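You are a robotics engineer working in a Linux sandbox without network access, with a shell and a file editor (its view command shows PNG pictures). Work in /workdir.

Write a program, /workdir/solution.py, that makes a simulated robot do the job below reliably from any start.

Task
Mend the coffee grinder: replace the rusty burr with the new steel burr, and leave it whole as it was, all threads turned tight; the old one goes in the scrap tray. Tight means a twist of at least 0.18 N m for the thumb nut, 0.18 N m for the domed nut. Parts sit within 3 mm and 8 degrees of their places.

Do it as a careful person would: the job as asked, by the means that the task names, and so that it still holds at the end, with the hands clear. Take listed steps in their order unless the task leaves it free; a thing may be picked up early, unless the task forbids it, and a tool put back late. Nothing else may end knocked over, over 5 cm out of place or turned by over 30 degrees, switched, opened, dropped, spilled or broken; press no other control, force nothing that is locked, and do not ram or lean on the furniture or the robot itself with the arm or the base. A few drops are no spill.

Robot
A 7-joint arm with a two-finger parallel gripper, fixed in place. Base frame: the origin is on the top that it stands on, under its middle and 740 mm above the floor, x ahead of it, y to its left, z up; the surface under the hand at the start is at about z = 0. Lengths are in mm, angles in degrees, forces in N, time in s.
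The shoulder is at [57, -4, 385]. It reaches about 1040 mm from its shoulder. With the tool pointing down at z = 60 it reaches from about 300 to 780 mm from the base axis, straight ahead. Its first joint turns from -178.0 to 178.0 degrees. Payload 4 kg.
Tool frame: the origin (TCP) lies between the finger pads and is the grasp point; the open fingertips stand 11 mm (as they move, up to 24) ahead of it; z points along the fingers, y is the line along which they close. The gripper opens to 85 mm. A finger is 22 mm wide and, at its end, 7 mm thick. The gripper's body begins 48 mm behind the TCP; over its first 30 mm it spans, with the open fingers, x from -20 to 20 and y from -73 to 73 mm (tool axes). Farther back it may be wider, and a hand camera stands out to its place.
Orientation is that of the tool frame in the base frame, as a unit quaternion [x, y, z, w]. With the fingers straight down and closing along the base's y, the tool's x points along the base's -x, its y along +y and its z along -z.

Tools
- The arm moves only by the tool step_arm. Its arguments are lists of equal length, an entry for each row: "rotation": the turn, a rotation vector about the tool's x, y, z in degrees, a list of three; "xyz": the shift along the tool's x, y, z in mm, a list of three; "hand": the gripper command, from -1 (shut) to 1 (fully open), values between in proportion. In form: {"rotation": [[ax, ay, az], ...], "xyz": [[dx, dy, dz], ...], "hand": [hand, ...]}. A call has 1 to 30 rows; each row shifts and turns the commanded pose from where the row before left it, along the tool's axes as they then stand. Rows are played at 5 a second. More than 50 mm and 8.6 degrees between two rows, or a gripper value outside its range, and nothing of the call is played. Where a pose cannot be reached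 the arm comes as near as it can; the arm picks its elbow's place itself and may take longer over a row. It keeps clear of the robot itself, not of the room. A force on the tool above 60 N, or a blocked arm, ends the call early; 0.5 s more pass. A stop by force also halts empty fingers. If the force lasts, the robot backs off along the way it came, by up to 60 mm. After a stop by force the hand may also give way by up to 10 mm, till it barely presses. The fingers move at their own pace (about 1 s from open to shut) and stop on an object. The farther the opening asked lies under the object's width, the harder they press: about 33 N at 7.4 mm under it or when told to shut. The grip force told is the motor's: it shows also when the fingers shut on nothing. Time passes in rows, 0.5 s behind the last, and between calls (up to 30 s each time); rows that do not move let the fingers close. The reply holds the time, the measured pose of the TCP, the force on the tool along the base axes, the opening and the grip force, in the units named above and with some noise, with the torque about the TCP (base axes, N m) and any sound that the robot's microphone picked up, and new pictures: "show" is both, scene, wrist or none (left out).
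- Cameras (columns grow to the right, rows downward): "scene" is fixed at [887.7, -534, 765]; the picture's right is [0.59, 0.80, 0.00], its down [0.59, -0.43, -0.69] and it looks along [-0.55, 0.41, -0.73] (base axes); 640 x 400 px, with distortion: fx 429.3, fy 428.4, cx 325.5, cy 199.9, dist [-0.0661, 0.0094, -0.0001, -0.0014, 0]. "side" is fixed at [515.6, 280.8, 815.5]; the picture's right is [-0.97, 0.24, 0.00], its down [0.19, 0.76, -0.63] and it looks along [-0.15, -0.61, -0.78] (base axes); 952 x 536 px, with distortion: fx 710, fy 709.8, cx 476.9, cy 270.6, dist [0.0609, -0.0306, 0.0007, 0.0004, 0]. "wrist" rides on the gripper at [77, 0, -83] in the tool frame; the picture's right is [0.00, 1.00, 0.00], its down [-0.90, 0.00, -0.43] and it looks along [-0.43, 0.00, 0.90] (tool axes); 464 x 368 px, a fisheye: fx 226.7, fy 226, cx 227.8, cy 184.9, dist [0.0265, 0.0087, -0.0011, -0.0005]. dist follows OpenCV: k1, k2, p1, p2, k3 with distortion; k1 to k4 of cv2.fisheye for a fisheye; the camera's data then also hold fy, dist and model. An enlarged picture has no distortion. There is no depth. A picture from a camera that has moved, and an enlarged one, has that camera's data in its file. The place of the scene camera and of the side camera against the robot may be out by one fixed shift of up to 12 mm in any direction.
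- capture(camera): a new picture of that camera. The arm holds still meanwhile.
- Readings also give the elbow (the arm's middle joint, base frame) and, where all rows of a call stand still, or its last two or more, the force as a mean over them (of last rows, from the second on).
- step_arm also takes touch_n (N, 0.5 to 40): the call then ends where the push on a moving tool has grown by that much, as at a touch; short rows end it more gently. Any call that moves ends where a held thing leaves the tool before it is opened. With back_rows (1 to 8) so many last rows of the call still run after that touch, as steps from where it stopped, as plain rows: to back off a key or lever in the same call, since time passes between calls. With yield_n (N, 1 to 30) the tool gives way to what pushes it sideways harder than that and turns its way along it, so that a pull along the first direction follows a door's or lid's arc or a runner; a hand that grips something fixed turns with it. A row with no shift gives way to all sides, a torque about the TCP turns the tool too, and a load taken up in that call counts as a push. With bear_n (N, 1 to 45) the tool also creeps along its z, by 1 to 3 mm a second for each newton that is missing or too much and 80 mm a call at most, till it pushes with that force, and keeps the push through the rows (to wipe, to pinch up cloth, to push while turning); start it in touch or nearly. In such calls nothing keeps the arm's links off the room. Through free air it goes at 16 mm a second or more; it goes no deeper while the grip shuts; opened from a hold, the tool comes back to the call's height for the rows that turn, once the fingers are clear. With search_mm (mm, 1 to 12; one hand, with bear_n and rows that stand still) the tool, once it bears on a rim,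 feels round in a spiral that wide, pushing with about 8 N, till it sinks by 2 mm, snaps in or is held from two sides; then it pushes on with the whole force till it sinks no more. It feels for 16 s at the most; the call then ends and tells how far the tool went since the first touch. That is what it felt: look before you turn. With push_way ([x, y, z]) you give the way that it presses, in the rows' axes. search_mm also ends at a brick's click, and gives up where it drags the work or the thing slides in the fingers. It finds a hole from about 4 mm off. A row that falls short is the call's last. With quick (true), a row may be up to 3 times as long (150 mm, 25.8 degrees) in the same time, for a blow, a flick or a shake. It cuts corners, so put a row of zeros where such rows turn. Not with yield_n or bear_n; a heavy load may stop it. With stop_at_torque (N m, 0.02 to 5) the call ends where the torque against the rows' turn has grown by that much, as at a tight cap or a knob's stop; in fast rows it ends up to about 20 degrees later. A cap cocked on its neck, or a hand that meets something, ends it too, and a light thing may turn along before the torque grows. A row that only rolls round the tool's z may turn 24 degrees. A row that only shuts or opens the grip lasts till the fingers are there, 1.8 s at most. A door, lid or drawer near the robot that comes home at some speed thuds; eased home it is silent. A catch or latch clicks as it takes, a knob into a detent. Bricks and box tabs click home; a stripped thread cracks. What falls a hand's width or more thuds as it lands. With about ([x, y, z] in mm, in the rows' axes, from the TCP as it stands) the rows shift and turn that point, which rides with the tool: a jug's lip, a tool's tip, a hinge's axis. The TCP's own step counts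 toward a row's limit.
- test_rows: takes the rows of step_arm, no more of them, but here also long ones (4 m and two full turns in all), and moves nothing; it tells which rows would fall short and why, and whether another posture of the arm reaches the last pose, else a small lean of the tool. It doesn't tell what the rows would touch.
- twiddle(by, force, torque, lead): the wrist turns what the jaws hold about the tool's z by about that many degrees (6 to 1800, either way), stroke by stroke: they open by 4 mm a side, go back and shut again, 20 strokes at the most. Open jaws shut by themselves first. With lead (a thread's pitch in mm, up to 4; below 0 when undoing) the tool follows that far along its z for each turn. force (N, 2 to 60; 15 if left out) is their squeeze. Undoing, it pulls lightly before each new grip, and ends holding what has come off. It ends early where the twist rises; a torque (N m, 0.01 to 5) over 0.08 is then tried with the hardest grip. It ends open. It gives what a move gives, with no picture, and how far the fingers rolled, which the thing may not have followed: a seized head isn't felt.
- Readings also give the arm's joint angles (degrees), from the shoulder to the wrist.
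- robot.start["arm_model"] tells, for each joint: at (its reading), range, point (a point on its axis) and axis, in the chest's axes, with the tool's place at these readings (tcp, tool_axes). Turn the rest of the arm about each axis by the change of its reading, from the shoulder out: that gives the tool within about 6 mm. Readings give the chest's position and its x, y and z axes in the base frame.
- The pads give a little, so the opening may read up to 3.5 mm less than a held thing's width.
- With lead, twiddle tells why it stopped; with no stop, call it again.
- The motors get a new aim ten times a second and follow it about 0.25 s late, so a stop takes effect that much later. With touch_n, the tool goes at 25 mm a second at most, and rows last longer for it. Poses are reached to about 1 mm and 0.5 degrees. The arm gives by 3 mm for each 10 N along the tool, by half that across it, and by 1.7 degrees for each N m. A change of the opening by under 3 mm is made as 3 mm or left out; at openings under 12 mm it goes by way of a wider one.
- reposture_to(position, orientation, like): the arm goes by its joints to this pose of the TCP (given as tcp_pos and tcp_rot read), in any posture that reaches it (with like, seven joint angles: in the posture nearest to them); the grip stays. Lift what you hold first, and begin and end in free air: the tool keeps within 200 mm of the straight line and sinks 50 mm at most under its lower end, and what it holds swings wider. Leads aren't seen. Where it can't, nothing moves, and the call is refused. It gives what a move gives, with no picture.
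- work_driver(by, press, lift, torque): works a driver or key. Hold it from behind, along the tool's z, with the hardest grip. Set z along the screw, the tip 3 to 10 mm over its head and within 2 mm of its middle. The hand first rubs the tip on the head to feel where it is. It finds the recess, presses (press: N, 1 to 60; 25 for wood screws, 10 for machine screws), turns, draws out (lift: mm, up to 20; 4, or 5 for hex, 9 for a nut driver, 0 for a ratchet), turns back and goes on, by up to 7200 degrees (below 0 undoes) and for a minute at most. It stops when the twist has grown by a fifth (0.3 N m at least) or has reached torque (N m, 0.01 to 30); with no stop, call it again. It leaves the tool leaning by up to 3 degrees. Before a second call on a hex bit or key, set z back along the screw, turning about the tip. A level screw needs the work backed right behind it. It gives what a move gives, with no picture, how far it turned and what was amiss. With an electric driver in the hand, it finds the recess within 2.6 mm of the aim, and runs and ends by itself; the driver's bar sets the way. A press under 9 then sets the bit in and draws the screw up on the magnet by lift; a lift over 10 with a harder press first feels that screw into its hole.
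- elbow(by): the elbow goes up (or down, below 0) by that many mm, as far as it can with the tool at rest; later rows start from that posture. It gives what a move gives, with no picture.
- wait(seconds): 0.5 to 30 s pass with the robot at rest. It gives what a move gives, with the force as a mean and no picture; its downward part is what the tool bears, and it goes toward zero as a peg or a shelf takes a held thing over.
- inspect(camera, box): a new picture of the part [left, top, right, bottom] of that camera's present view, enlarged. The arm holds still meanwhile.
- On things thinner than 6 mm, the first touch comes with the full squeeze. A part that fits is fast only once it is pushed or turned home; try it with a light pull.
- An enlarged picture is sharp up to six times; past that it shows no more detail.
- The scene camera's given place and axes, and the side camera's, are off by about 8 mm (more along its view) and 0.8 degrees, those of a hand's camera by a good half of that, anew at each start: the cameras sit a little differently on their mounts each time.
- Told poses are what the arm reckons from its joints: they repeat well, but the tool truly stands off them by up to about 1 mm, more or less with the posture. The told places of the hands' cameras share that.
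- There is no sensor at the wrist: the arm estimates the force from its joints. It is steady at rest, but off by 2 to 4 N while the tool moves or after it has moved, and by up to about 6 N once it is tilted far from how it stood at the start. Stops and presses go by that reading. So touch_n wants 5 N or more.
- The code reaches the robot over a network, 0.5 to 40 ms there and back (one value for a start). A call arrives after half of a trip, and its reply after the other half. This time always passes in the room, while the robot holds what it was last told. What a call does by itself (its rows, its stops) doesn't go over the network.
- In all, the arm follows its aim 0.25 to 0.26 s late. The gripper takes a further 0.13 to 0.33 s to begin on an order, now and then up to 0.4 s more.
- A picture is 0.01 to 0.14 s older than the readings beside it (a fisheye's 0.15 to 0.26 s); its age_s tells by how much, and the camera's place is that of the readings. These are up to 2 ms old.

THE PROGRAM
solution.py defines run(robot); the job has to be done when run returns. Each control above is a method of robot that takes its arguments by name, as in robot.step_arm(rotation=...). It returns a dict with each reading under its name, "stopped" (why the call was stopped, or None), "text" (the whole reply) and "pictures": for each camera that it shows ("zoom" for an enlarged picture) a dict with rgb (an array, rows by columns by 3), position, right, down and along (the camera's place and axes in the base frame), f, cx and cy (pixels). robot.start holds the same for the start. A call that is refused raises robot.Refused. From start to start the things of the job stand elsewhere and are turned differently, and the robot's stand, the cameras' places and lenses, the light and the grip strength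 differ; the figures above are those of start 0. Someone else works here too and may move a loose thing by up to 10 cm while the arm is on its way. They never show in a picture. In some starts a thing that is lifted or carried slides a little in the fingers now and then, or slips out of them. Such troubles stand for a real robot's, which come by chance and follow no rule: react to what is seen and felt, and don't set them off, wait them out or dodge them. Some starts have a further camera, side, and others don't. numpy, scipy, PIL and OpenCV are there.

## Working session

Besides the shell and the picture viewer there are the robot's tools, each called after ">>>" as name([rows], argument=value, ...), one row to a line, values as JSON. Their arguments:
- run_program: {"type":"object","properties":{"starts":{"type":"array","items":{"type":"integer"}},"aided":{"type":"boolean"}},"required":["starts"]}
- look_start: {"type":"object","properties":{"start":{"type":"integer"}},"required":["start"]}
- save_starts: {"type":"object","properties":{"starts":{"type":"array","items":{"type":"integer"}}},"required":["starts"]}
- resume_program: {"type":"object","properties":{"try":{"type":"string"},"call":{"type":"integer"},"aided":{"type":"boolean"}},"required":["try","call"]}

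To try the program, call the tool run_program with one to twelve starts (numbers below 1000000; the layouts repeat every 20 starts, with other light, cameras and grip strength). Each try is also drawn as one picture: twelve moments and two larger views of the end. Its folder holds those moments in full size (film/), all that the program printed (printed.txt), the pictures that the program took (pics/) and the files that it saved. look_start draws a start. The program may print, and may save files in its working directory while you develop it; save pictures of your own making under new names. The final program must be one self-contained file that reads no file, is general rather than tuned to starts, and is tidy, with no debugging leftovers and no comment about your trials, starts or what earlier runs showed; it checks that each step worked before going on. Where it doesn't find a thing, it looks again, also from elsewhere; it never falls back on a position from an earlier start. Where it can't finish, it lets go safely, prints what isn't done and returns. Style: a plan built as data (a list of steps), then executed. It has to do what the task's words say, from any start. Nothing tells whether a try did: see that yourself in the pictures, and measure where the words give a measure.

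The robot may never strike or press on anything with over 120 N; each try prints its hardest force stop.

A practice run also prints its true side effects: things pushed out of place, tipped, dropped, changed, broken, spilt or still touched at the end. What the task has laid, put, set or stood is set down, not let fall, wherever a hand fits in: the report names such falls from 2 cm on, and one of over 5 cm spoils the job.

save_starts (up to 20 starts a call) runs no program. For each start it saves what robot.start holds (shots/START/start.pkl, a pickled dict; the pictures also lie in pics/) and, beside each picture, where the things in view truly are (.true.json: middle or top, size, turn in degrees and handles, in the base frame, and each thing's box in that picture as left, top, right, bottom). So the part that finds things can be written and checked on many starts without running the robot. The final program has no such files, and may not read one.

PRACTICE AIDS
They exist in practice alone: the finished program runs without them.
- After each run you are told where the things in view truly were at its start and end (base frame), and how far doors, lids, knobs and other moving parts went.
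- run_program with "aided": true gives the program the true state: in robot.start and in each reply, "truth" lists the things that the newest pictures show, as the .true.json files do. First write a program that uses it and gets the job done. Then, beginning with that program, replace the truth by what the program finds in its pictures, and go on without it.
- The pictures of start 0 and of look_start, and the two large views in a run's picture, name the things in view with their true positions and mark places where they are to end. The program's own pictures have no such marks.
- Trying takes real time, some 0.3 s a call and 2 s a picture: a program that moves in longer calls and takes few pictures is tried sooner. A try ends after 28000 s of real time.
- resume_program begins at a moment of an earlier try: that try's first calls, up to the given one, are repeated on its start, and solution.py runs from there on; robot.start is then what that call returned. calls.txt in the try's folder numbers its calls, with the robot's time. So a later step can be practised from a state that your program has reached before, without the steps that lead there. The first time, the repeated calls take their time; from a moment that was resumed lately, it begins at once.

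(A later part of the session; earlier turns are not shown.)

```bash
cd /workdir && cat src/d_arm.py src/e_things.py
```

```text
# ---------------------------------------------------------------- the arm

class Trouble(Exception):
    """Something did not go as it should; the step may be tried again."""


def fingertip(opening):
    """How far the fingertips stand ahead of the TCP."""
    return float(np.interp(opening, (26, 40, 60, 85), (23.7, 22.0, 18.6, 10.5)))


def gripper_boxes(opening):
    """The fingers and the palm, in the tool frame."""
    tip, half = fingertip(opening), opening / 2
    finger = [((-12, half - 0.5, tip - 38), (12, half + 8, tip + 0.3)),
              ((-14, half + 1, tip - 85), (14, half + 16, tip - 12)),
              ((-20, half + 3, -90), (20, half + 32, tip - 42)),
              ((-20, half + 3, -90), (20, 73, tip - 60))]
    mirrored = [((low[0], -high[1], low[2]), (high[0], -low[1], high[2])) for low, high in finger]
    return np.array(finger + mirrored + [((-20, -45, -90), (20, 45, -48)), ((-45, -45, -200), (45, 45, -76))], float)


def hand_points(opening):
    """Points through all of the hand, its camera and the wrist, in the tool frame."""
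    camera, wrist = ((40, -25, -110), (110, 25, -61)), ((-55, -55, -370), (55, 55, -200))
    return np.vstack([box_points(box, 14) for box in (*gripper_boxes(opening), camera)] + [box_points(wrist, 30)])


class Arm:
    """Moves the tool by poses in the base frame. The twist is the camera's bearing against the arm's own."""

    WRIST = 310.0
    NEAREST, FARTHEST = 255.0, 708.0

    def __init__(self, robot, after_call):
        self.robot, self.reading, self.hand = robot, robot.start, 1.0
        self.after_call = after_call
        self.aim, self.at_rest = self.pose, False
        self.shoulder = np.add(robot.start["chest position"], [*robot.start["arm_model"]["point"][0][:2], 0.0])

    @property
    def pose(self):
        return frame(self.reading["tcp_pos"], Rot.from_quat(self.reading["tcp_rot"]).as_rotvec(degrees=True))

    @property
    def opening(self):
        return self.reading["opening"]

    @property
    def torque(self):
        """The twist that resists a clockwise turn, as seen from above."""
        return self.reading["torque"][2]

    @property
    def twist(self):
        last_joint = self.reading["joint angles"][6]
        return last_joint + wrap(self.twist_at(self.aim) - last_joint)

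    def azimuth(self, pose):
        return bearing(pose[:3, 3] - self.shoulder)

    def twist_at(self, tool):
        return wrap(head_of(tool) - self.azimuth(tool))

    def reaches(self, tool, margin=0.0):
        span = np.linalg.norm(backed(tool, self.WRIST)[:3, 3] - self.shoulder)
        return self.NEAREST + margin < span < self.FARTHEST - margin

    def within_reach(self, tool):
        """The pose, leaned in or out as little as it takes to reach it."""
        axis = np.cross(heading(self.azimuth(tool)), UP)
        for lean in sorted(range(-30, 31, 2), key=abs):
            if self.reaches(turned(tool, lean * axis)):
                return turned(tool, lean * axis)
        raise Trouble("a place is out of the arm's reach")

    def call(self, name, **arguments):
        """Runs a control of the robot; gives why it stopped early, or None.

        The joints stick and slip about their aim, so the aim is drawn only half way toward each reading.
        """
        try:
            self.reading, self.at_rest = getattr(self.robot, name)(**arguments), name == "wait"
        except self.robot.Refused as refusal:
            raise Trouble(f"the robot refused a move: {refusal}")
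        miss = inv(self.aim) @ self.pose
        trust = 1.0 if self.reading["stopped"] or np.linalg.norm(miss[:3, 3]) > 2.5 else 0.0 if self.at_rest else 0.5
        self.aim = self.aim @ frame(trust * miss[:3, 3], trust * turn_of(miss))
        self.after_call()
        if name == "step_arm" and "out of reach" in self.reading["text"]:
            raise Trouble("the arm fell short of a pose")
        return self.reading["stopped"]

    def rows(self, steps, **options):
        """Plays steps, each a pose in the frame of the one before."""
        for first in range(0, len(steps), 30):
            batch = steps[first:first + 30]
            self.aim = reduce(np.matmul, batch, self.aim)
            stopped = self.call("step_arm", rotation=[turn_of(step).tolist() for step in batch],
                                xyz=[step[:3, 3].tolist() for step in batch], hand=[self.hand] * len(batch), **options)
            if stopped:
                return stopped
        return None

    def move(self, target, twist=None, step=45.0, **options):
        """Goes to a pose along an arc about the shoulder, by the shortest roll unless a twist is given."""
        twist = self.twist + wrap(self.twist_at(target) - self.twist) if twist is None else twist
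        start, end = (np.array([self.azimuth(pose), np.hypot(*(pose[:2, 3] - self.shoulder[:2])), pose[2, 3],
                                roll, *lean_of(pose)]) for pose, roll in ((self.aim, self.twist), (target, twist)))
        change = end - start
        change[0] = wrap(change[0])
        length = np.linalg.norm([np.radians(change[0]) * max(start[1], end[1]), *change[1:3]])
        turn = np.hypot(change[0] + change[3], np.linalg.norm(change[4:]))
        poses = []
        for share in np.linspace(0, 1, int(max(length / step, turn / 8.0)) + 2):
            azimuth, radius, z, roll, *lean = start + share * change
            poses.append(pointing(self.shoulder * LEVEL + radius * heading(azimuth) + z * UP, azimuth + roll, lean))
        return self.rows([inv(a) @ b for a, b in zip(poses, poses[1:])], **options)

    def go(self, target, twist=None, step=45.0):
        """A move through free air."""
        stopped = self.move(target, twist, step)
        if stopped:
            raise Trouble(stopped)

    def settle(self, target, tolerance=0.35):
        for _ in range(5):
            if apart(self.pose, target) < tolerance and abs(self.pose[2, 3] - target[2, 3]) < 1.0:
                return
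            self.go(target)

    def rest(self):
        """Lets the arm come to a stand, as a picture is a little older than its readings."""
        if not self.at_rest:
            self.call("wait", seconds=0.5)

    def grip(self, opening):
        self.hand = float(np.clip(opening / 42.5 - 1, -1, 1))
        self.rows([np.eye(4)] * 2)

    def push(self, by):
        """Shifts the aim along the fingers; against something firm, each mm presses with about 3 N."""
        self.rows([frame((0, 0, by))])

    def roll(self, degrees, lead=0.0):
        """Rolls about the fingers, anticlockwise as seen from above, rising by `lead` for each turn."""
        count = int(np.ceil(abs(degrees) / 23.9))
        self.rows([frame((0, 0, -lead * degrees / 360 / count), (0, 0, -degrees / count)) for _ in range(count)])


# ---------------------------------------------------------------- the things of the job

FELT_Z = 9.0


@dataclass(eq=False)
class Thing:
    name: str
    shape: Callable
    boxes: list                     # what it fills, in its own frame
    hull: np.ndarray = None         # points of its surface; those of the boxes by default
    symmetry: int = 180             # the least turn that leaves it looking the same; 0 if it is round
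    rests: tuple = ((0, 0, 0),)     # the turns in which it can lie on the board, the proper one first
    redness: tuple = (-1.0, 1.0)    # the range in which its colour lies
    pose: np.ndarray = None         # in the base frame, once it has been seen
    lost: bool = False              # it has fallen, and has not been seen since

    def __post_init__(self):
        if self.hull is None:
            self.hull = np.vstack([box_points(box, 8) for box in self.boxes])

    @property
    def is_round(self):
        return self.symmetry == 0

    def solids(self, pose=None):
        if pose is None and (self.pose is None or self.lost):
            return []
        return [(self.pose if pose is None else pose, np.array(box, float)) for box in self.boxes]

    def points(self, pose=None):
        return apply(self.pose if pose is None else pose, self.hull)


@dataclass(eq=False)
class Part(Thing):
    seat: np.ndarray = None         # its place in the grinder's frame
    entry: float = 161.0            # height of the tip that it goes over, in the grinder's frame
    grip_z: float = 10.2            # the middle of the pads stands this far over its underside
    width: float = 22.0             # between the pads
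    spare_grips: tuple = ()         # further (spin, point) by which it can be taken when it has fallen over
    thread: float = 0.0             # how far it is screwed down
    mounted: bool = True
    raised: float = 0.0             # how far it stands over its seat while it is mounted
    place: np.ndarray = None        # where it is to be set down on the board
    hold: np.ndarray = None         # its pose in the tool frame while it is held

    def grip(self, spin=0.0, pitch=0.0, point=None):
        """The tool in the part's frame: spun about its z, and pitched about the middle of the pads."""
        point = self.grip_z * UP if point is None else point
        pads = frame(point + 11 * min(abs(np.sin(np.radians(pitch))), 0.5) * UP, spin * UP)
        return backed(pads @ frame(turn=(0, pitch, 0)) @ frame(turn=(180, 0, 0)), 16)

    def is_straight(self, hold):
        """Whether it can go on the grinder when it is held like this."""
        return angle_between(hold[:3, 2], -UP) < 31 and (self.is_round or abs(hold[1, 1]) > 0.7)


def upright_box(radius, low, high, x=0.0):
    return (x - radius, -radius, low), (x + radius, radius, high)


def turned_hull(profile):
    return np.array([radius * heading(way) + z * UP for radius, z in profile for way in range(0, 360, 30)])


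def make_things():
    nut = dict(symmetry=0, width=25.5, rests=((0, 0, 0), (0, 30, 0), (0, 90, 0), (0, 180, 0)))
    thumb_nut = dict(shape=thumb_nut_shape, boxes=[upright_box(13.2, 0, 15)], hull=turned_hull(THUMB_NUT),
                     entry=137.0, thread=7.0, **nut)
    burr = dict(boxes=[upright_box(19.6, 0, 23), upright_box(11, 23, 42)], hull=turned_hull(BURR), symmetry=0,
                rests=((0, 0, 0), (0, 102, 0)), seat=frame((0, 0, 69)), grip_z=34.0)
    things = [
        Thing("grinder", grinder_shape,
              [upright_box(64, FELT_Z, 17), upright_box(60, 17, 60), ((-9, -71, 25), (9, 71, 50)), ((-75, -64, 55), (75, 64, 68)),
               upright_box(53, 68, 97), upright_box(5, 97, 161),
               upright_box(8, 68, 137, -STUD_X), upright_box(8, 68, 137, STUD_X)]),
        Thing("scrap tray", tray_shape, [((-55, -45, 0), (-48, 45, 24)), ((48, -45, 0), (55, 45, 24)),
                                         ((-55, -45, 0), (55, -38, 24)), ((-55, 38, 0), (55, 45, 24))]),
        Part("domed nut", domed_nut_shape, [upright_box(13.2, 0, 20)], turned_hull(DOMED_NUT),
             seat=frame((0, 0, 150)), thread=6.5, **nut),
        Part("crank", crank_shape, [HUB, ARM, upright_box(12, 25, 54, KNOB[0])], symmetry=360,
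             rests=((0, 16, 0), (90, 0, 0), (-90, 0, 0), (0, -162, 0)), seat=frame((0, 0, 125), -90 * UP), grip_z=11.0,
             spare_grips=tuple((spin, point) for spin in (90, 270) for point in (KNOB, -2 * UP))),
        Part("first thumb nut", seat=frame((STUD_X, 0, 125)), **thumb_nut),
        Part("second thumb nut", seat=frame((-STUD_X, 0, 125)), **thumb_nut),
        Part("bridge", bridge_shape, [((-76, -11, 0), (76, 11, 12))], seat=frame((0, 0, 113)), grip_z=9.7),
        Part("rusty burr", rusty_burr_shape, redness=(0.12, 1.0), **burr),
        Part("new burr", burr_shape, redness=(-1.0, 0.12), mounted=False, **burr)]
    return {thing.name: thing for thing in things}
```

```bash
cd /workdir && cat src/f_sight.py
```

```text
# ---------------------------------------------------------------- seeing

FAIR_FIT, GOOD_FIT = 0.42, 0.5      # shares of an outline that lie on edges


def peaks(score, grid, count, least, spacing):
    """The places of the highest scores on a grid, the highest first."""
    spots = []
    while len(spots) < count and score.max() > least:
        spots.append(grid[np.unravel_index(score.argmax(), score.shape)] * LEVEL)
        score = score * (np.linalg.norm((grid - spots[-1])[..., :2], axis=-1) > spacing)
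    return spots


def blue_spots(views):
    """Places that look like the grinder's blue bowl."""
    grid = level_grid(85 * UP, 900, 6)
    blue = sum(ramp(tones(view.sample(view.project(grid)))["blue"], 0.1, 0.28) * view.shows(grid) for view in views)
    return peaks(cv2.GaussianBlur(blue, (0, 0), 5) - cv2.GaussianBlur(blue, (0, 0), 12), grid, 3, 0.01, 120)


def odd_spots(view, centre):
    """Places round a centre where something small and unknown stands out from the ground."""
    grid = level_grid(centre * LEVEL + 24 * UP, 300, 2)
    image = view.sample(view.project(grid))
    ground = cv2.medianBlur(image.astype(np.uint8), 35)
    odd = ramp(np.linalg.norm(image - ground, axis=-1) / (ground.mean(axis=-1) + 40.0), 0.15, 0.5)
    free = cv2.erode((view.shows(grid) & (gap_to(grid, view.blocks) > 0)).astype(np.uint8), np.ones((5, 5)))
    odd = (odd * free).astype(np.float32)
    score = cv2.GaussianBlur(odd, (0, 0), 4) - 1.5 * cv2.GaussianBlur(odd, (0, 0), 18)
    return peaks(score * np.exp(-np.sum((grid - centre)[..., :2] ** 2, axis=-1) / 300 ** 2), grid, 8, 0.03, 30)


def may_be_at(thing, pose, views):
    """Whether there is room for the thing in this pose, and the colour there suits it."""
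    centre = middle(thing.points(pose))
    inner = centre + 0.6 * (thing.points(pose) - centre)
    redness = np.median([tones(view.sample(view.project(inner)))["red"] for view in views])
    return thing.redness[0] < redness < thing.redness[1] and gap_to(centre, views[0].blocks) > -9


class Sight:
    """Finds the things with the hand's camera and keeps their poses up to date."""

    def __init__(self, arm, things):
        self.arm, self.things, self.grinder = arm, things, things["grinder"]
        self.parts = [thing for thing in things.values() if isinstance(thing, Part)]
        self.lens = View(arm.robot.start["pictures"]["wrist"])
        self.on_tool = inv(arm.pose) @ self.lens.told
        self.mount = np.eye(4)
        self.ground = self.bare = None

    @property
    def felt_z(self):
        return self.grinder.pose[2, 3] + FELT_Z

    def shoot(self, points=None):
        """A picture, enlarged about these points if there are any."""
        self.arm.rest()
        if points is None:
            return View(self.arm.robot.capture(camera="wrist")["pictures"]["wrist"], self.mount)
        self.lens.pose = self.arm.pose @ self.on_tool @ self.mount
        size = np.array(self.lens.rgb.shape[1::-1])
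        pixels = np.clip(self.lens.project(points), 0, size)
        half = int(np.clip(np.ptp(pixels, axis=0).max() / 2 + 8, 39, 125))
        centre = np.clip((pixels.min(axis=0) + pixels.max(axis=0)) // 2, half, size - half).astype(int)
        box = [*(centre - half).tolist(), *(centre + half).tolist()]
        return View(self.arm.robot.inspect(camera="wrist", box=box)["pictures"]["zoom"], self.mount)

    def follow(self):
        """Carries the parts along with the grinder or the hand."""
        for part in self.parts:
            if part.hold is not None:
                part.pose = self.arm.pose @ part.hold
            elif part.mounted and self.grinder.pose is not None:
                part.pose = self.grinder.pose @ part.seat @ frame(part.raised * UP)

    def solids(self, *but):
        self.follow()
        return [solid for thing in self.things.values() if thing not in but for solid in thing.solids()]

    def masked(self, view, *but):
        """The view, told what else stands in its way."""
        view = copy(view)
        view.blocks = self.solids(*but) + [(self.arm.pose, box) for box in gripper_boxes(self.arm.opening)]
        return view

    def calibrate(self, with_grinder=False):
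        """Finds how the camera really sits, from the open finger pads and, once it is known, the grinder."""
        self.arm.rest()
        tool, first = self.arm.pose, self.mount
        pads = self.shoot(apply(tool, box_points(((-11, -55, -30), (11, 55, 14)))))
        views = [self.masked(self.shoot(self.grinder.points()), self.grinder)] if with_grinder else []

        def grinder_at(x):
            return self.grinder.pose @ frame(x[6:9], x[9] * UP)

        def scene(x):
            for view in [pads, *views]:
                view.pose = view.told @ first @ frame(x[:3], x[3:6])
            return [(pads, open_pads_shape, tool)] + [(view, grinder_shape, grinder_at(x)) for view in views]

        spread, reach = ([1.5] * 3 + [0.6] * 3 + [2, 2, 2, 1], 12) if with_grinder else ([5] * 3 + [0.6] * 3, 44)
        x, share = fit(scene, spread, reach, rounds=9)
        if share < 0.65:
            return False
        self.mount = first @ frame(x[:3], x[3:6])
        if with_grinder:
            self.grinder.pose = grinder_at(x)
        return True

    def see_grinder(self, view=None, reach=7):
        view = self.masked(view or self.shoot(self.grinder.points()), self.grinder)
        pose, share = refine([view], grinder_shape, self.grinder.pose, (3, 3, 0.5, 0, 0, 2), reach)
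        if share > GOOD_FIT:
            self.grinder.pose = pose
            self.follow()
        return share > GOOD_FIT

    def see(self, thing, earlier=None, reach=8):
        """Measures a loose thing near where it should be; `earlier` gathers the views of one approach."""
        views = [] if earlier is None else earlier
        views.append(self.masked(self.shoot(thing.points()), thing))
        tilt = 2.0 * (tilt_of(thing.pose) > 1)
        spread = (3, 3, 1.0 + tilt, tilt, tilt, tilt if thing.is_round else 3)
        pose, share = refine(views[-1:], thing.shape, thing.pose, spread, reach)
        if share > FAIR_FIT:
            both, joint_share = refine(views, thing.shape, pose, spread, 2)
            thing.pose = both if joint_share > 0.8 * share else pose
        return share > FAIR_FIT

    def see_held(self, part):
        """Measures how the part sits in the fingers now."""
        view = self.masked(self.shoot(part.points(self.arm.pose @ part.hold)), part)
        spread = (0.1, 0.2, 4, 0, 0, 0) if part.thread else (1.0, 0.2, 4, 0, 2, 0 if part.is_round else 0.3)
        pose, share = refine([view], part.shape, part.pose, spread, 9, head_of(self.arm.pose))
        if share > 0.3:
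            part.hold = inv(self.arm.pose) @ pose
        return share > 0.3

    def resting(self, thing, rest, yaw=0.0):
        """A thing on the board with its middle over the origin, turned by `rest` and then by the yaw."""
        pose = frame(turn=yaw * UP) @ frame(turn=rest)
        points = thing.points(pose)
        return shifted(pose, [*-middle(points)[:2], self.felt_z - points[:, 2].min()])

    def ways_to_lie(self, thing, rest, spots):
        stands_straight = rest[0] == 0 and rest[1] % 180 == 0
        yaws = range(0, max(thing.symmetry, 1) if stands_straight else 360, 15 if thing.is_round else 6)
        return [shifted(pose, spot) for pose in [self.resting(thing, rest, yaw) for yaw in yaws] for spot in spots]

    def outline_spots(self, view, thing, centre):
        """Places round a centre where a thing's outline shows, for one way of lying after another."""
        cells, masked = level_grid(centre * LEVEL, 240, 80).reshape(-1, 3), self.masked(view, thing)
        for rest in thing.rests:
            spots = []
            for pose in search([view], thing.shape, self.ways_to_lie(thing, rest, cells), 40, 4)[:200]:
                spot = middle(thing.points(pose)) * LEVEL
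                if masked.shows(thing.points(pose)).mean() > 0.7 and all(np.linalg.norm(spot - s) > 20 for s in spots):
                    spots.append(spot)
            yield from spots[:4]

    def scan(self, thing, centre):
        """The spots all round a place at which a loose thing may lie, as seen from here; the likeliest first."""
        view, shares = self.shoot(), []
        if thing.is_round:
            spots = odd_spots(self.masked(view, thing), centre)
        else:
            spots = self.outline_spots(view, thing, centre)
        for spot in spots:
            pose, share = self.examine(thing, spot, [self.close_up(thing, spot)])
            if share > FAIR_FIT:
                shares.append((share, middle(thing.points(pose)) * LEVEL))
            if share > 0.75:
                break
        return [spot for _, spot in sorted(shares, key=lambda item: -item[0])]

    def close_up(self, thing, spot):
        half = np.ptp(thing.hull, axis=0).max() / 2 + 20
        return self.masked(self.shoot(spot + box_points(upright_box(half, FELT_Z, FELT_Z + 25))), thing)

    def examine(self, thing, spot, views):
        """The pose near a spot that explains most edges, and its share; it is askew only if that fits clearly better."""
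        whole, fits = [copy(view) for view in views], [(0.0, None, 0.0)]
        for view in whole:
            view.blocks = []
        spots = [spot + z * UP for z in ((0,) if len(views) == 1 else (-9, 0, 4))]
        for rest in thing.rests:
            starts = search(whole, thing.shape, self.ways_to_lie(thing, rest, spots), 30 / len(views) ** 0.7, 1.5)
            for start, tilt in product(starts[:2], (0, 6)):
                pose, share = refine(views, thing.shape, start, (3, 3, 4, tilt, tilt, 5), 4 if thing.is_round else 8)
                outlines, share = [Outline(thing.shape, view, pose) for view in views], share - 0.08 * (tilt > 0)
                if max(outline.in_sight for outline in outlines) > 0.6 and may_be_at(thing, pose, views):
                    fits.append(((share - 0.4) * sum(len(o.points) for o in outlines), pose, share))
        return max(fits, key=lambda item: item[0])[1:]

    def scan_grinder(self, centre):
        """Looks for the grinder round a place; of its two like-looking turns it keeps the one nearer the last."""
        view, last = self.shoot(), self.grinder.pose
        turns = [frame(centre, yaw * UP) for yaw in range(0, 180, 5)]
        for pose in search([view], grinder_shape, turns, 120, 4)[:3]:
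            if last is not None and pose[:3, 0] @ last[:3, 0] < 0:
                pose = turned(pose, 180 * UP)
            self.grinder.pose = pose
            if self.see_grinder(reach=10) and self.see_grinder():
                return True
        self.grinder.pose = last
        return False

    def see_mounted(self, part, least=0.25):
        """How a part stands against its seat, as a pose in the seat's frame; None if it doesn't show there."""
        seat = self.grinder.pose @ part.seat
        view = self.masked(self.shoot(part.points(seat @ frame(part.raised * UP))), part)
        spread = (0.1, 0.6, 4, 0, 0, 0) if part.thread else (0.7, 0.7, 1.5, 0, 0, 0 if part.is_round else 4)
        pose, share = refine([view], part.shape, seat @ frame(part.raised * UP), spread, 5,
                             bearing(view.eye - seat[:3, 3]))
        return inv(seat) @ pose if share > least else None

    def map_felt(self):
        """Takes a picture, and notes which of the places that it shows are bare felt."""
        view = self.masked(self.shoot())
        if self.ground is None:
            self.ground = level_grid(self.grinder.pose[:3, 3] + FELT_Z * UP, 400, 4)
            self.bare = np.zeros(self.ground.shape[:2], bool)
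        pixels = view.project(self.ground)
        shown = view.shows(self.ground) & (np.linalg.norm(pixels - view.centre, axis=-1) < 0.9 * view.focal[0])
        near = shown & (np.linalg.norm(self.ground - self.grinder.pose[:3, 3], axis=-1) < 145)
        if near.sum() > 150:
            colour = view.sample(pixels, cv2.GaussianBlur(view.rgb, (0, 0), 1.2))
            felt = np.median(colour[near], axis=0)
            hue, light = np.linalg.norm(unit(colour) - unit(felt), axis=-1), colour.sum(axis=-1) / felt.sum()
            self.bare[shown] = ((hue < 0.07) & (light > 0.55) & (light < 1.6))[shown]
            patches = label(self.bare)[0]
            self.bare &= patches == np.bincount(patches[self.bare], minlength=1).argmax()

    def cells(self, points):
        """The rows and columns of the map of the felt under these points."""
        index = np.clip(np.round((points - self.ground[0, 0]) / 4).astype(int), 0, len(self.ground) - 1)
        return index[..., 1], index[..., 0]
```

```bash
cd /workdir && cat src/g_hand.py
```

```text
# ---------------------------------------------------------------- taking, carrying and setting down

READY = 38.0            # the opening with which the fingers go round a part
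STAND_OFF = 45.0        # the fingers come and go along their own line over this length
MOST_TWIST = 165.0
HAND = hand_points(READY)


def most_lean(tool):
    """How far the hand may lean close over the board: farther with its camera on the upper side."""
    return 50.0 if tool[2, 0] > 0.3 else 31.0


def standing(part, hold):
    """The turn nearest to its proper rest in which a part can be set down with this hold."""
    tool = frame(turn=part.rests[0]) @ inv(hold)
    lean = lean_of(tool)
    return turn_of(turned(tool, -unit(lean) * max(np.linalg.norm(lean) - most_lean(tool), 0)) @ hold)


class Handler:
    """Takes, carries and sets down the parts, with a look before each contact."""

    def __init__(self, robot):
        self.arm = Arm(robot, self.check_hold)
        self.things = make_things()
        self.sight = Sight(self.arm, self.things)
        self.grinder, self.tray = self.things["grinder"], self.things["scrap tray"]

    @property
    def held(self):
        return next((part for part in self.sight.parts if part.hold is not None), None)

    def check_hold(self):
        part = self.held
        if part and self.arm.opening < part.width - 6:
            now = self.arm.pose @ part.hold
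            part.pose = shifted(now, (part.pose - now)[:3, 3] / 2)
            part.hold, part.lost = None, True
            raise Trouble(f"the {part.name} slipped out of the fingers")

    def clear_height(self, tool):
        """The TCP height at which the hand and its load pass over everything."""
        lowest = apply(tool, HAND)[:, 2].min()
        if self.held is not None:
            lowest = min(lowest, self.held.points(tool @ self.held.hold)[:, 2].min())
        tops = [apply(pose, box_points(box))[:, 2].max() for pose, box in self.sight.solids(self.held)]
        return max([170.0, *tops]) + 12 + tool[2, 3] - lowest

    def over(self, tool, height=0.0):
        return shifted(tool, (max(self.clear_height(tool), height, tool[2, 3]) - tool[2, 3]) * UP)

    def rise(self):
        if self.arm.pose[2, 3] < self.clear_height(self.arm.pose) - 3:
            self.arm.go(self.arm.within_reach(self.over(self.arm.aim)), step=25)

    def travel(self, tool, height=0.0):
        """Goes up, and across to high above this pose."""
        self.rise()
        target = self.arm.within_reach(self.over(tool, height))
        self.arm.go(target, self.arm.twist_at(target), step=45 if self.held is None else 25)
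        if abs(self.arm.reading["joint angles"][2]) > 60:
            self.arm.call("elbow", by=200)

    def look_down_on(self, place, height=290.0, twist=0.0, back=40.0):
        """Brings the camera over a place; the tool stands this far back from it."""
        head = self.arm.azimuth(frame(place)) + twist
        self.travel(pointing(place * LEVEL - back * heading(head), head), height)

    def find(self, thing):
        """Looks for a thing where it was last seen, then from several places over the board."""
        last = (self.grinder if thing.pose is None else thing).pose[:3, 3].copy()
        ways = [self.arm.azimuth(self.grinder.pose) + turn for turn in (180, 90, -90, 0)]
        for place in [last] + [self.grinder.pose[:3, 3] + 150 * heading(way) for way in ways]:
            self.look_down_on(place)
            if thing is self.grinder:
                if self.sight.scan_grinder(place * LEVEL + last[2] * UP):
                    return
            elif any(self.make_out(thing, spot) for spot in self.sight.scan(thing, place)[:2]):
                return
        raise Trouble(f"the {thing.name} is nowhere to be seen")

    def make_out(self, thing, spot):
        """Looks at a spot from three sides, to tell whether the thing lies there, and how."""
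        views = []
        for twist in (-100, 100, 0):
            self.look_down_on(spot, 0, twist, 0)
            views.append(self.sight.close_up(thing, spot))
        pose, share = self.sight.examine(thing, spot, views)
        if share < FAIR_FIT:
            return False
        reverse = thing.symmetry == 180 and thing.pose is not None and pose[:3, 0] @ thing.pose[:3, 0] < 0
        thing.pose, thing.lost = pose @ frame(turn=180 * UP * reverse), False
        return True

    def crowding(self, tool, solids, least):
        """A cost for how near the hand comes to these solids, and its body to the board, on its way to this pose."""
        way = [tool] + [shifted(backed(tool, STAND_OFF), up * UP) for up in (0, 50, 100)]
        room = min(gap_to(np.vstack([apply(pose, HAND) for pose in way]), solids).min(),
                   apply(tool, HAND[HAND[:, 2] < -20])[:, 2].min() - FELT_Z)
        return max(least + 15 - room, 0) if room > least else np.inf

    def grips(self, part):
        """All the tool poses round a part, in its frame, with the hand not too flat and the fingertips off the ground."""
        ground, tips = part.points()[:, 2].min(), box_points(((-11, -19, 23.7), (11, 19, 23.7)))
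        spins = [(spin, None) for spin in range(0, 360, 15 if part.is_round else 180)]
        for spin, point in spins + list(part.spare_grips):
            most = 0 if part.mounted else 168 if part.is_round or point is not None else 28
            for pitch in range(-most, most + 1, 4):
                tool = part.pose @ part.grip(spin, pitch, point)
                if angle_between(tool[:3, 2], -UP) < most_lean(tool) and abs(tool[2, 1]) < 0.35:
                    tool = shifted(tool, max(ground + 1.5 - apply(tool, tips)[:, 2].min(), 0) * UP)
                    for aside in (0, -5, 5):
                        grip = inv(part.pose) @ shifted(tool, aside * heading(head_of(tool)))
                        yield self.grip_cost(part, grip) + 6 * abs(aside), grip

    def grip_cost(self, part, grip):
        """Best is a grip along the part's hole; failing that, one with which it can be stood up."""
        tool, hold = part.pose @ grip, inv(grip)
        twists = [self.arm.twist_at(tool)]
        if part.is_straight(hold):
            cost = 2 * angle_between(hold[:3, 2], -UP) + 20 * (part.symmetry == 360 and hold[0, 0] < 0)
            if not part.is_round:
                twists.append(self.arm.twist_at(self.grinder.pose @ part.seat @ grip))
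        elif gap_to(part.hull, [(grip, box) for box in gripper_boxes(READY)]).min() < 0:
            return np.inf
        else:
            tilt = tilt_of(frame(turn=standing(part, hold)))
            cost = 100 + 4 * max(tilt - 12, 0) + 0.2 * angle_between(tool[:3, 2], -UP)
        if np.abs(twists).max() > MOST_TWIST or not all(self.arm.reaches(backed(tool, by)) for by in (0, STAND_OFF)):
            return np.inf
        return cost + abs(twists[0]) / 20 + 100 * abs(tool[2, 1])

    def choose_grip(self, part):
        """The tool pose, in the part's frame, with which the hand best reaches it and gets by its neighbours."""
        others = self.sight.solids(part)
        grip = cheapest(self.grips(part),
                        lambda grip: 0 if part.mounted else 2 * self.crowding(part.pose @ grip, others, 0))
        if grip is None:
            raise Trouble(f"the hand can't get at the {part.name}")
        return grip

    def close_on(self, part, grip):
        """Shuts the fingers on a part; they centre it and square it to the pads."""
        self.arm.grip(0)
        if abs(self.arm.opening - part.width + 0.7) > 3.5:
            self.arm.grip(READY)
            part.mounted, part.lost = False, True
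            raise Trouble(f"the fingers did not close on the {part.name}")
        miss = inv(self.arm.pose) @ part.pose @ grip
        part.hold, part.mounted = frame(miss[:3, 3] * [1, 0, 1], turn_of(miss) * [0, 1, 0]) @ inv(grip), False

    def reach_down(self, tool):
        """The last stretch round a part, ready to stop at a touch."""
        if self.arm.move(tool, step=5, touch_n=9) and np.linalg.norm((self.arm.pose - tool)[:3, 3]) > 3:
            self.arm.go(backed(self.arm.aim, 30))
            raise Trouble("the fingers met something on their way down")

    def pick(self, part):
        """Takes a part that lies loose."""
        for _ in range(6):
            if part.lost:
                self.find(part)
            grip, planned, views = self.choose_grip(part), part.pose, []
            self.travel(backed(part.pose @ grip, STAND_OFF))
            self.arm.grip(READY)
            part.lost = not self.sight.see(part, views)
            if part.lost or apart(part.pose, planned) > 12:
                continue
            self.arm.go(backed(part.pose @ grip, STAND_OFF))
            if not self.sight.see(part, views, reach=4):
                continue
            self.arm.go(backed(part.pose @ grip, 28))
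            self.reach_down(part.pose @ grip)
            if self.sight.see(part, views, reach=4):
                self.arm.settle(part.pose @ grip)
                self.close_on(part, grip)
            self.arm.go(backed(self.arm.aim, STAND_OFF), step=25)
            if self.held is part:
                return
        raise Trouble(f"the {part.name} could not be taken")

    def fetch(self, part):
        """Takes a loose part so that it hangs straight; one that has fallen over is first stood up, turn by turn."""
        for _ in range(6):
            if self.held is not part:
                self.pick(part)
            if part.is_straight(part.hold):
                return
            self.park(part)
        raise Trouble(f"the {part.name} could not be stood up")

    def free_place(self, part):
        """The best pose on bare felt for a part, clear of all else and of the places kept for others; or None."""
        hold = inv(part.grip()) if part.hold is None else part.hold
        kept = [other for other in self.sight.parts if other is not part and other.place is not None]
        others = self.sight.solids(part) + [solid for other in kept for solid in other.solids(other.place)]
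        spots = level_grid(self.grinder.pose[:3, 3] * LEVEL, 260, 10).reshape(-1, 3)
        now, room, options = part.pose @ inv(hold), gap_to(self.sight.ground + 12 * UP, others), []
        for yaw in bearing(self.grinder.pose[:3, 0]) + np.arange(0, 360, 15):
            rest = self.sight.resting(part, standing(part, hold), yaw)
            tool, cells = rest @ inv(hold), self.sight.cells(self.footprint(part, rest) + spots[:, None])
            gaps, twists = room[cells].min(axis=1), wrap(head_of(tool) - bearing(tool[:3, 3] + spots - self.arm.shoulder))
            costs = (np.linalg.norm(((tool - now)[:3, 3] + spots) * LEVEL, axis=1)
                     + 0.6 * np.abs(twists - self.arm.twist_at(now)) + 8 * np.maximum(28 - gaps, 0))
            free = (self.sight.bare[cells].mean(axis=1) > 0.98) & (gaps > 10) & (np.abs(twists) < 140)
            options += [(cost, shifted(rest, spot)) for cost, spot in zip(costs[free], spots[free])]
        return cheapest(options, lambda pose: 8 * self.crowding(pose @ inv(hold), others, 9)
                        if self.arm.reaches(pose @ inv(hold), 12) else np.inf)

    def footprint(self, part, pose):
        """Points on the board under a part and a margin round it."""
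        under = np.unique(np.round(part.points(pose) * LEVEL / 9), axis=0) * 9 + self.sight.felt_z * UP
        return np.vstack([under + 10 * heading(way) for way in range(0, 360, 72)])

    def park(self, part):
        """Sets the held part down on a free place of the board."""
        self.rise()
        for twist in (-120, 0, 120) * 2:
            pose = self.free_place(part)
            if pose is None:
                self.look_down_on(self.grinder.pose[:3, 3], 280, twist, 0)
            else:
                self.travel(backed(pose @ inv(part.hold), STAND_OFF))
            self.sight.map_felt()
            if pose is not None and self.sight.bare[self.sight.cells(self.footprint(part, pose))].mean() > 0.9:
                part.place = None
                return self.set_down(part, pose)
        raise Trouble(f"there is no free place for the {part.name}")

    def set_down(self, part, pose):
        """Lowers the held part from high over this pose until it stands, lets go and looks how it lies."""
        straight = part.is_straight(part.hold)
        self.arm.go(self.arm.within_reach(backed(pose @ inv(part.hold), STAND_OFF)))
        self.sight.see_held(part)
        tool = self.arm.within_reach(pose @ inv(part.hold))
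        self.arm.go(shifted(tool, 11 * UP), step=20)
        if not self.arm.move(shifted(tool, -14 * UP), step=1.5, touch_n=6):
            raise Trouble(f"the {part.name} found nothing to stand on")
        self.let_go(part)
        part.pose = shifted(pose, (part.pose - pose)[:3, 3] * LEVEL)
        self.arm.go(backed(self.arm.aim, STAND_OFF), step=15)
        part.lost = not (straight and self.sight.see(part))
        if part.lost:
            self.find(part)

    def let_go(self, part):
        self.sight.follow()
        part.hold = None
        self.arm.grip(READY)
```

```bash
cd /workdir && cat src/h_job.py; cat build.py; cat ed.py; ls dev
```

```text
# ---------------------------------------------------------------- the steps

ATTEMPTS = 6
STROKE = 300.0
PITCH = 1.0
PRESS = 2.5             # mm of push on a nut, which keeps the loose grinder from turning along
FIRM_TWIST = 0.3        # N m, well over the 0.18 that is asked


class Job(Handler):
    def survey(self):
        """Finds the grinder, how the camera sits, and the loose things."""
        self.arm.grip(85)
        self.sight.calibrate()
        fixed = [View(picture) for picture in self.arm.robot.start["pictures"].values()]
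        for spot in self.places_to_look(blue_spots(fixed)):
            self.look_down_on(spot)
            if any(self.sight.scan_grinder(near) for near in blue_spots([self.sight.shoot()])[:1]):
                break
        else:
            raise Trouble("the grinder is nowhere to be seen")
        for twist in (0, 60, -60):
            self.look_down_on(self.grinder.pose[:3, 3], 220, twist, 0)
            if self.sight.see_grinder() and self.sight.calibrate(with_grinder=True):
                break
        else:
            raise Trouble("the hand's camera could not be calibrated")
        self.note_crank()
        self.find(self.tray)
        self.find(self.things["new burr"])
        self.keep_places()

    def places_to_look(self, likely):
        return likely + [self.arm.shoulder * LEVEL + 480 * heading(way) for way in (0, -45, 45, -90, 90, -135, 135)]

    def keep_places(self):
        """Maps the board from round the grinder, and keeps places on it for the long parts."""
        for twist, back in ((-100, -30), (0, 0), (100, -30)):
            self.look_down_on(self.grinder.pose[:3, 3], 280, twist, back)
            self.sight.map_felt()
        for part in self.sight.parts[::-1]:
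            if not part.is_round:
                part.place = self.free_place(part)

    def note_crank(self):
        """Notes which way the crank points, so that it goes back as it was."""
        crank = self.things["crank"]
        view = self.sight.shoot(apply(self.grinder.pose, box_points(upright_box(85, 150, 180))))
        seats = [turned(crank.seat, quarter * UP) for quarter in (0, 90, 180, 270)]
        shares = [refine([view], crank_arm_shape, self.grinder.pose @ seat, (1, 1, 1, 0, 0, 4), 6)[1] for seat in seats]
        crank.seat = seats[int(np.argmax(shares))]

    def locate_grinder(self):
        """Measures the grinder from where the hand is; if it has been moved away, finds it and tells so."""
        if self.sight.see_grinder():
            return True
        self.find(self.grinder)
        return False

    def reach_mounted(self, part, twist=None):
        """Brings the open fingers round a part on the grinder, and gives that grip; a nut is met at this twist."""
        for _ in range(4):
            self.sight.follow()
            grip = self.choose_grip(part) if twist is None else self.grip_at(part, twist)
            self.travel(part.pose @ grip)
            self.arm.grip(READY)
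            if not self.locate_grinder():
                continue
            self.arm.go(backed(part.pose @ grip, 32))
            if self.sight.see_grinder(reach=4):
                self.reach_down(part.pose @ grip)
                return grip
        raise Trouble(f"the {part.name} could not be reached")

    def grip_at(self, nut, twist):
        return nut.grip(self.arm.azimuth(nut.pose) + twist - bearing(nut.pose[:3, 0]))

    def round_nut(self, nut, twist, higher=0.0):
        """Rolls the open fingers back, measures how far a nut stands over its seat and centres them on it."""
        if abs(twist - self.arm.twist) > 3:
            self.arm.roll(twist - self.arm.twist)
        if not self.sight.see_grinder(reach=5):
            raise Trouble("the grinder has moved")
        offset = self.sight.see_mounted(nut)
        if offset is None:
            raise Trouble(f"the {nut.name} is not on its thread")
        nut.raised = offset[2, 3]
        self.sight.follow()
        self.arm.settle(backed(nut.pose @ self.grip_at(nut, twist), higher), 0.5)

    def grip_and_press(self):
        self.arm.grip(0)
        self.arm.push(PRESS)

    def release_press(self):
        self.arm.grip(READY)
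        self.arm.push(-PRESS)

    def unscrew(self, nut):
        """Turns a nut until it is past its thread, and ends with the open fingers round it."""
        self.reach_mounted(nut, -STROKE / 2)
        self.round_nut(nut, -STROKE / 2, 2.0)
        self.grip_and_press()
        self.arm.roll(45, PITCH)
        self.release_press()
        undone = max(nut.raised - 1.0, 0.0)
        for _ in range(16):
            self.round_nut(nut, -STROKE / 2)
            if undone > nut.thread + 0.2 and nut.raised > nut.thread - 2:
                return
            self.arm.grip(0)
            self.arm.roll(STROKE, PITCH)
            self.arm.grip(READY)
            undone += PITCH * STROKE / 360
        raise Trouble(f"the {nut.name} does not come loose")

    def lift_off(self, part):
        """Takes a part off the grinder."""
        if part.thread:
            self.unscrew(part)
            grip = self.grip_at(part, self.arm.twist)
        else:
            grip = self.reach_mounted(part)
            if self.sight.see_grinder(reach=3):
                self.arm.settle(part.pose @ grip)
        self.close_on(part, grip)
        free = part.entry - part.seat[2, 3] + 8
        if self.arm.move(shifted(self.arm.aim, free * UP), step=4, touch_n=12):
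            raise Trouble(f"the {part.name} sticks")

    def recover_fallen(self, part):
        """Finds a part that has slipped: back over its spindle or stud, or somewhere else."""
        if not part.lost:
            return
        self.look_at_seat(part)
        part.raised = part.thread
        offset = self.sight.see_mounted(part, least=0.33)
        if offset is None:
            self.find(part)
        else:
            part.mounted, part.lost, part.raised = True, False, offset[2, 3]

    def look_at_seat(self, part, twist=0.0):
        self.look_down_on((self.grinder.pose @ part.seat)[:3, 3], 0, twist, 0)
        return self.locate_grinder()

    def take_off(self, part):
        """Moves a part from the grinder to the board."""
        self.recover_fallen(part)
        if part.mounted:
            self.lift_off(part)
        if self.held is part:
            self.park(part)

    def scrap(self, part):
        """Moves a part from the grinder into the scrap tray."""
        self.recover_fallen(part)
        if part.mounted:
            self.lift_off(part)
        self.fetch(part)
        for _ in range(4):
            planned = self.tray.pose
            pose = self.place_in_tray(part)
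            self.travel(pose @ inv(part.hold))
            if not self.sight.see(self.tray):
                self.find(self.tray)
            elif apart(self.tray.pose, planned) < 6:
                self.set_down(part, pose)
                break
        if not self.in_tray(part):
            raise Trouble(f"the {part.name} is not in the tray")

    def place_in_tray(self, part):
        others, options = self.sight.solids(part, self.tray), []
        for x, y, yaw in product((-16, 0, 16), (-9, 0, 9), range(0, 360, 20)):
            pose = self.tray.pose @ frame((x, y, 4), yaw * UP)
            tool = pose @ inv(part.hold)
            lean = angle_between(tool[:3, 2], self.arm.within_reach(tool)[:3, 2])
            options.append((apart(pose, self.tray.pose) / 4 + 2 * lean + abs(self.arm.twist_at(tool)) / 15, pose))
        pose = cheapest(options, lambda pose: 2 * self.crowding(pose @ inv(part.hold), others, 4))
        if pose is None:
            raise Trouble("the hand can't get at the tray")
        return pose

    def in_tray(self, part):
        return part.hold is None and np.all(np.abs(apply(inv(self.tray.pose), part.pose[:3, 3])) < (42, 32, 25))

    def tool_over_seat(self, part, above, head):
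        """The tool pose that holds the part this far over its seat; a round part is turned to this bearing."""
        pose = self.grinder.pose @ part.seat @ frame(above * UP)
        tool = pose @ inv(part.hold)
        return turned(tool, (head - head_of(tool)) * UP * part.is_round, pose[:3, 3])

    def choose_head(self, part):
        azimuth = self.arm.azimuth(self.grinder.pose @ part.seat)
        for twist in sorted(range(-160, 161, 20), key=lambda twist: abs(twist - self.arm.twist)):
            if all(self.arm.reaches(self.tool_over_seat(part, above, azimuth + twist)) for above in (0, 100)):
                return azimuth + twist
        return azimuth

    def slide_on(self, part):
        """Lowers the held part over its spindle or stud, and lets go once it is down."""
        entry = part.entry - part.seat[2, 3]
        home = part.thread
        for _ in range(8):
            head = self.choose_head(part)
            if apart(self.arm.pose, self.tool_over_seat(part, 0, head)) > 8:
                self.travel(self.tool_over_seat(part, entry + 14, head))
                if not self.locate_grinder():
                    continue
            for above in (14, 7, 3):
                self.arm.go(self.tool_over_seat(part, entry + above, head), step=12)
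                if above > 3:
                    self.sight.see_held(part)
                    self.sight.see_grinder(reach=4)
            self.arm.settle(self.tool_over_seat(part, entry + 3, head), 0.3)
            self.arm.move(shifted(self.arm.aim, (home - entry - 7) * UP), step=1.5 if part.thread else 2.5, touch_n=6)
            self.sight.see_held(part)
            self.sight.follow()
            part.raised = (inv(self.grinder.pose @ part.seat) @ part.pose)[2, 3]
            if part.raised < home + 2.2:
                self.let_go(part)
                part.mounted = True
                return
            self.arm.go(shifted(self.arm.aim, (entry + 14 - part.raised) * UP), step=6)
        raise Trouble(f"the {part.name} does not go on")

    def put_on(self, part):
        """Puts a part on the grinder, tightens it if it is a nut, and checks that it sits right."""
        self.recover_fallen(part)
        if not part.mounted:
            self.fetch(part)
            self.slide_on(part)
        if part.thread:
            self.screw_tight(part)
        if not self.sits_right(part):
            self.lift_off(part)
            raise Trouble(f"the {part.name} did not sit right")

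    def sits_right(self, part):
        """Whether a part shows on its seat, from any of three sides."""
        part.raised = 0.0
        for twist in (0, 80, -80):
            offset = self.sight.see_mounted(part) if self.look_at_seat(part, twist) else None
            if offset is not None and np.linalg.norm(offset[:3, 3]) < 3.0 and abs(turn_of(offset)[2]) < 6:
                return True
        return False

    def screw_tight(self, nut):
        """Runs a nut down its thread, and turns the last of it in short steps until it is tight."""
        if apart(self.arm.pose, nut.pose) > 4 or self.arm.pose[2, 3] > nut.pose[2, 3] + nut.grip_z + 6:
            self.reach_mounted(nut, STROKE / 2)
        left, twists = np.inf, []
        for _ in range(16):
            self.round_nut(nut, STROKE / 2, 2.0)
            left = min(nut.raised, left - 0.6)
            free = np.clip((left - 1.1) / PITCH * 360, 0, STROKE)
            self.grip_and_press()
            self.arm.roll(-free, PITCH)
            twists.append(self.arm.torque)
            tight = self.turn_until_tight(STROKE - free, twists)
            self.release_press()
            if tight:
                return
        raise Trouble(f"the {nut.name} does not come tight")

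    def turn_until_tight(self, degrees, twists):
        """Whether the twist stays firm, or rises so that the nut's flats force the shut fingers apart.

        One reading of the twist is too noisy to tell; `twists` gathers them, and their median is the idle level.
        """
        narrowest = self.arm.opening
        for _ in range(int(degrees / 10)):
            self.arm.roll(-10, PITCH)
            twists.append(self.arm.torque)
            narrowest = min(narrowest, self.arm.opening)
            rise = np.array(twists[-3:]) - np.median(twists)
            if rise.mean() > FIRM_TWIST or (rise.max() > 0.6 * FIRM_TWIST and self.arm.opening > narrowest + 0.55):
                return True
        return False

    def check_scrapped(self, part):
        """A last look at the tray."""
        self.look_down_on(self.tray.pose[:3, 3], 0)
        if self.held is not part and not (self.sight.see(self.tray) and self.sight.see(part)):
            self.find(self.tray)
            self.find(part)
        if not self.in_tray(part):
            self.scrap(part)

    def check_seated(self, *parts):
        """A last look at parts that show on top of the grinder."""
        for part in parts:
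            if not self.sits_right(part):
                raise Trouble(f"the {part.name} does not sit right")

    def recover(self):
        """After a trouble: frees the fingers unless they carry something, and gets clear."""
        if self.held is None:
            self.arm.grip(READY)
        self.rise()

    def hands_clear(self):
        self.rise()
        self.arm.go(self.arm.within_reach(shifted(self.arm.aim, 60 * UP)))

    def attempt(self, action, *things):
        """Does a step, trying again after each trouble; tells whether it worked."""
        for attempt in range(ATTEMPTS):
            try:
                if attempt:
                    self.recover()
                action(self, *things)
                return True
            except Trouble as trouble:
                print(f"Trouble: {trouble}.")
        return False

    def give_up(self):
        """Sets down what the hand holds, and gets clear."""
        if self.held is not None:
            self.attempt(Job.park, self.held)
        self.attempt(Job.hands_clear)


# ---------------------------------------------------------------- the plan

PLAN = [
    (Job.survey,),
    (Job.take_off, "domed nut"),
    (Job.take_off, "crank"),
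    (Job.take_off, "first thumb nut"),
    (Job.take_off, "second thumb nut"),
    (Job.take_off, "bridge"),
    (Job.scrap, "rusty burr"),
    (Job.put_on, "new burr"),
    (Job.put_on, "bridge"),
    (Job.put_on, "first thumb nut"),
    (Job.put_on, "second thumb nut"),
    (Job.put_on, "crank"),
    (Job.put_on, "domed nut"),
    (Job.check_scrapped, "rusty burr"),
    (Job.check_seated, "first thumb nut", "second thumb nut", "crank", "domed nut"),
    (Job.hands_clear,),
]


def run(robot):
    job = Job(robot)
    for index, (action, *names) in enumerate(PLAN):
        if not job.attempt(action, *(job.things[name] for name in names)):
            job.give_up()
            left = [" ".join([step[0].__name__.replace("_", " "), *step[1:]]) for step in PLAN[index:]]
            print(f"Not done: {'; '.join(left)}.")
            return
    print("The grinder is mended.")
import sys,glob,pickle,numpy as np
src=''.join(open(f).read() for f in sorted(glob.glob('/workdir/src/*.py'))).rstrip()+'\n'
if len(sys.argv)>1:
    src+='\n\n'+open('/workdir/dev/wrap.py').read()
    for f in sys.argv[1:]: src+='\n'+open(f'/workdir/dev/{f}.py').read()
open('/workdir/solution.py','w').write(src)
compile(src,'solution.py','exec')
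def sub(f,a,b,n=1):
    f=f if '/' in f else [x for x in __import__('glob').glob('src/*.py') if x[4]==f][0]
    s=open(f).read(); assert s.count(a)>=1,(f,a); open(f,'w').write(s.replace(a,b) if n==0 else s.replace(a,b,n))
def between(f,a,b,new):
    f=f if '/' in f else [x for x in __import__('glob').glob('src/*.py') if x[4]==f][0]
    s=open(f).read(); i=s.index(a); j=s.index(b,i) if b else len(s); open(f,'w').write(s[:i]+new+s[j:])
_state.py
drop.py
e1.py
e2.py
e3.py
e4.py
e5.py
e5a.py
e6.py
e7.py
e8.py
full.py
lib.py
wrap.py
```

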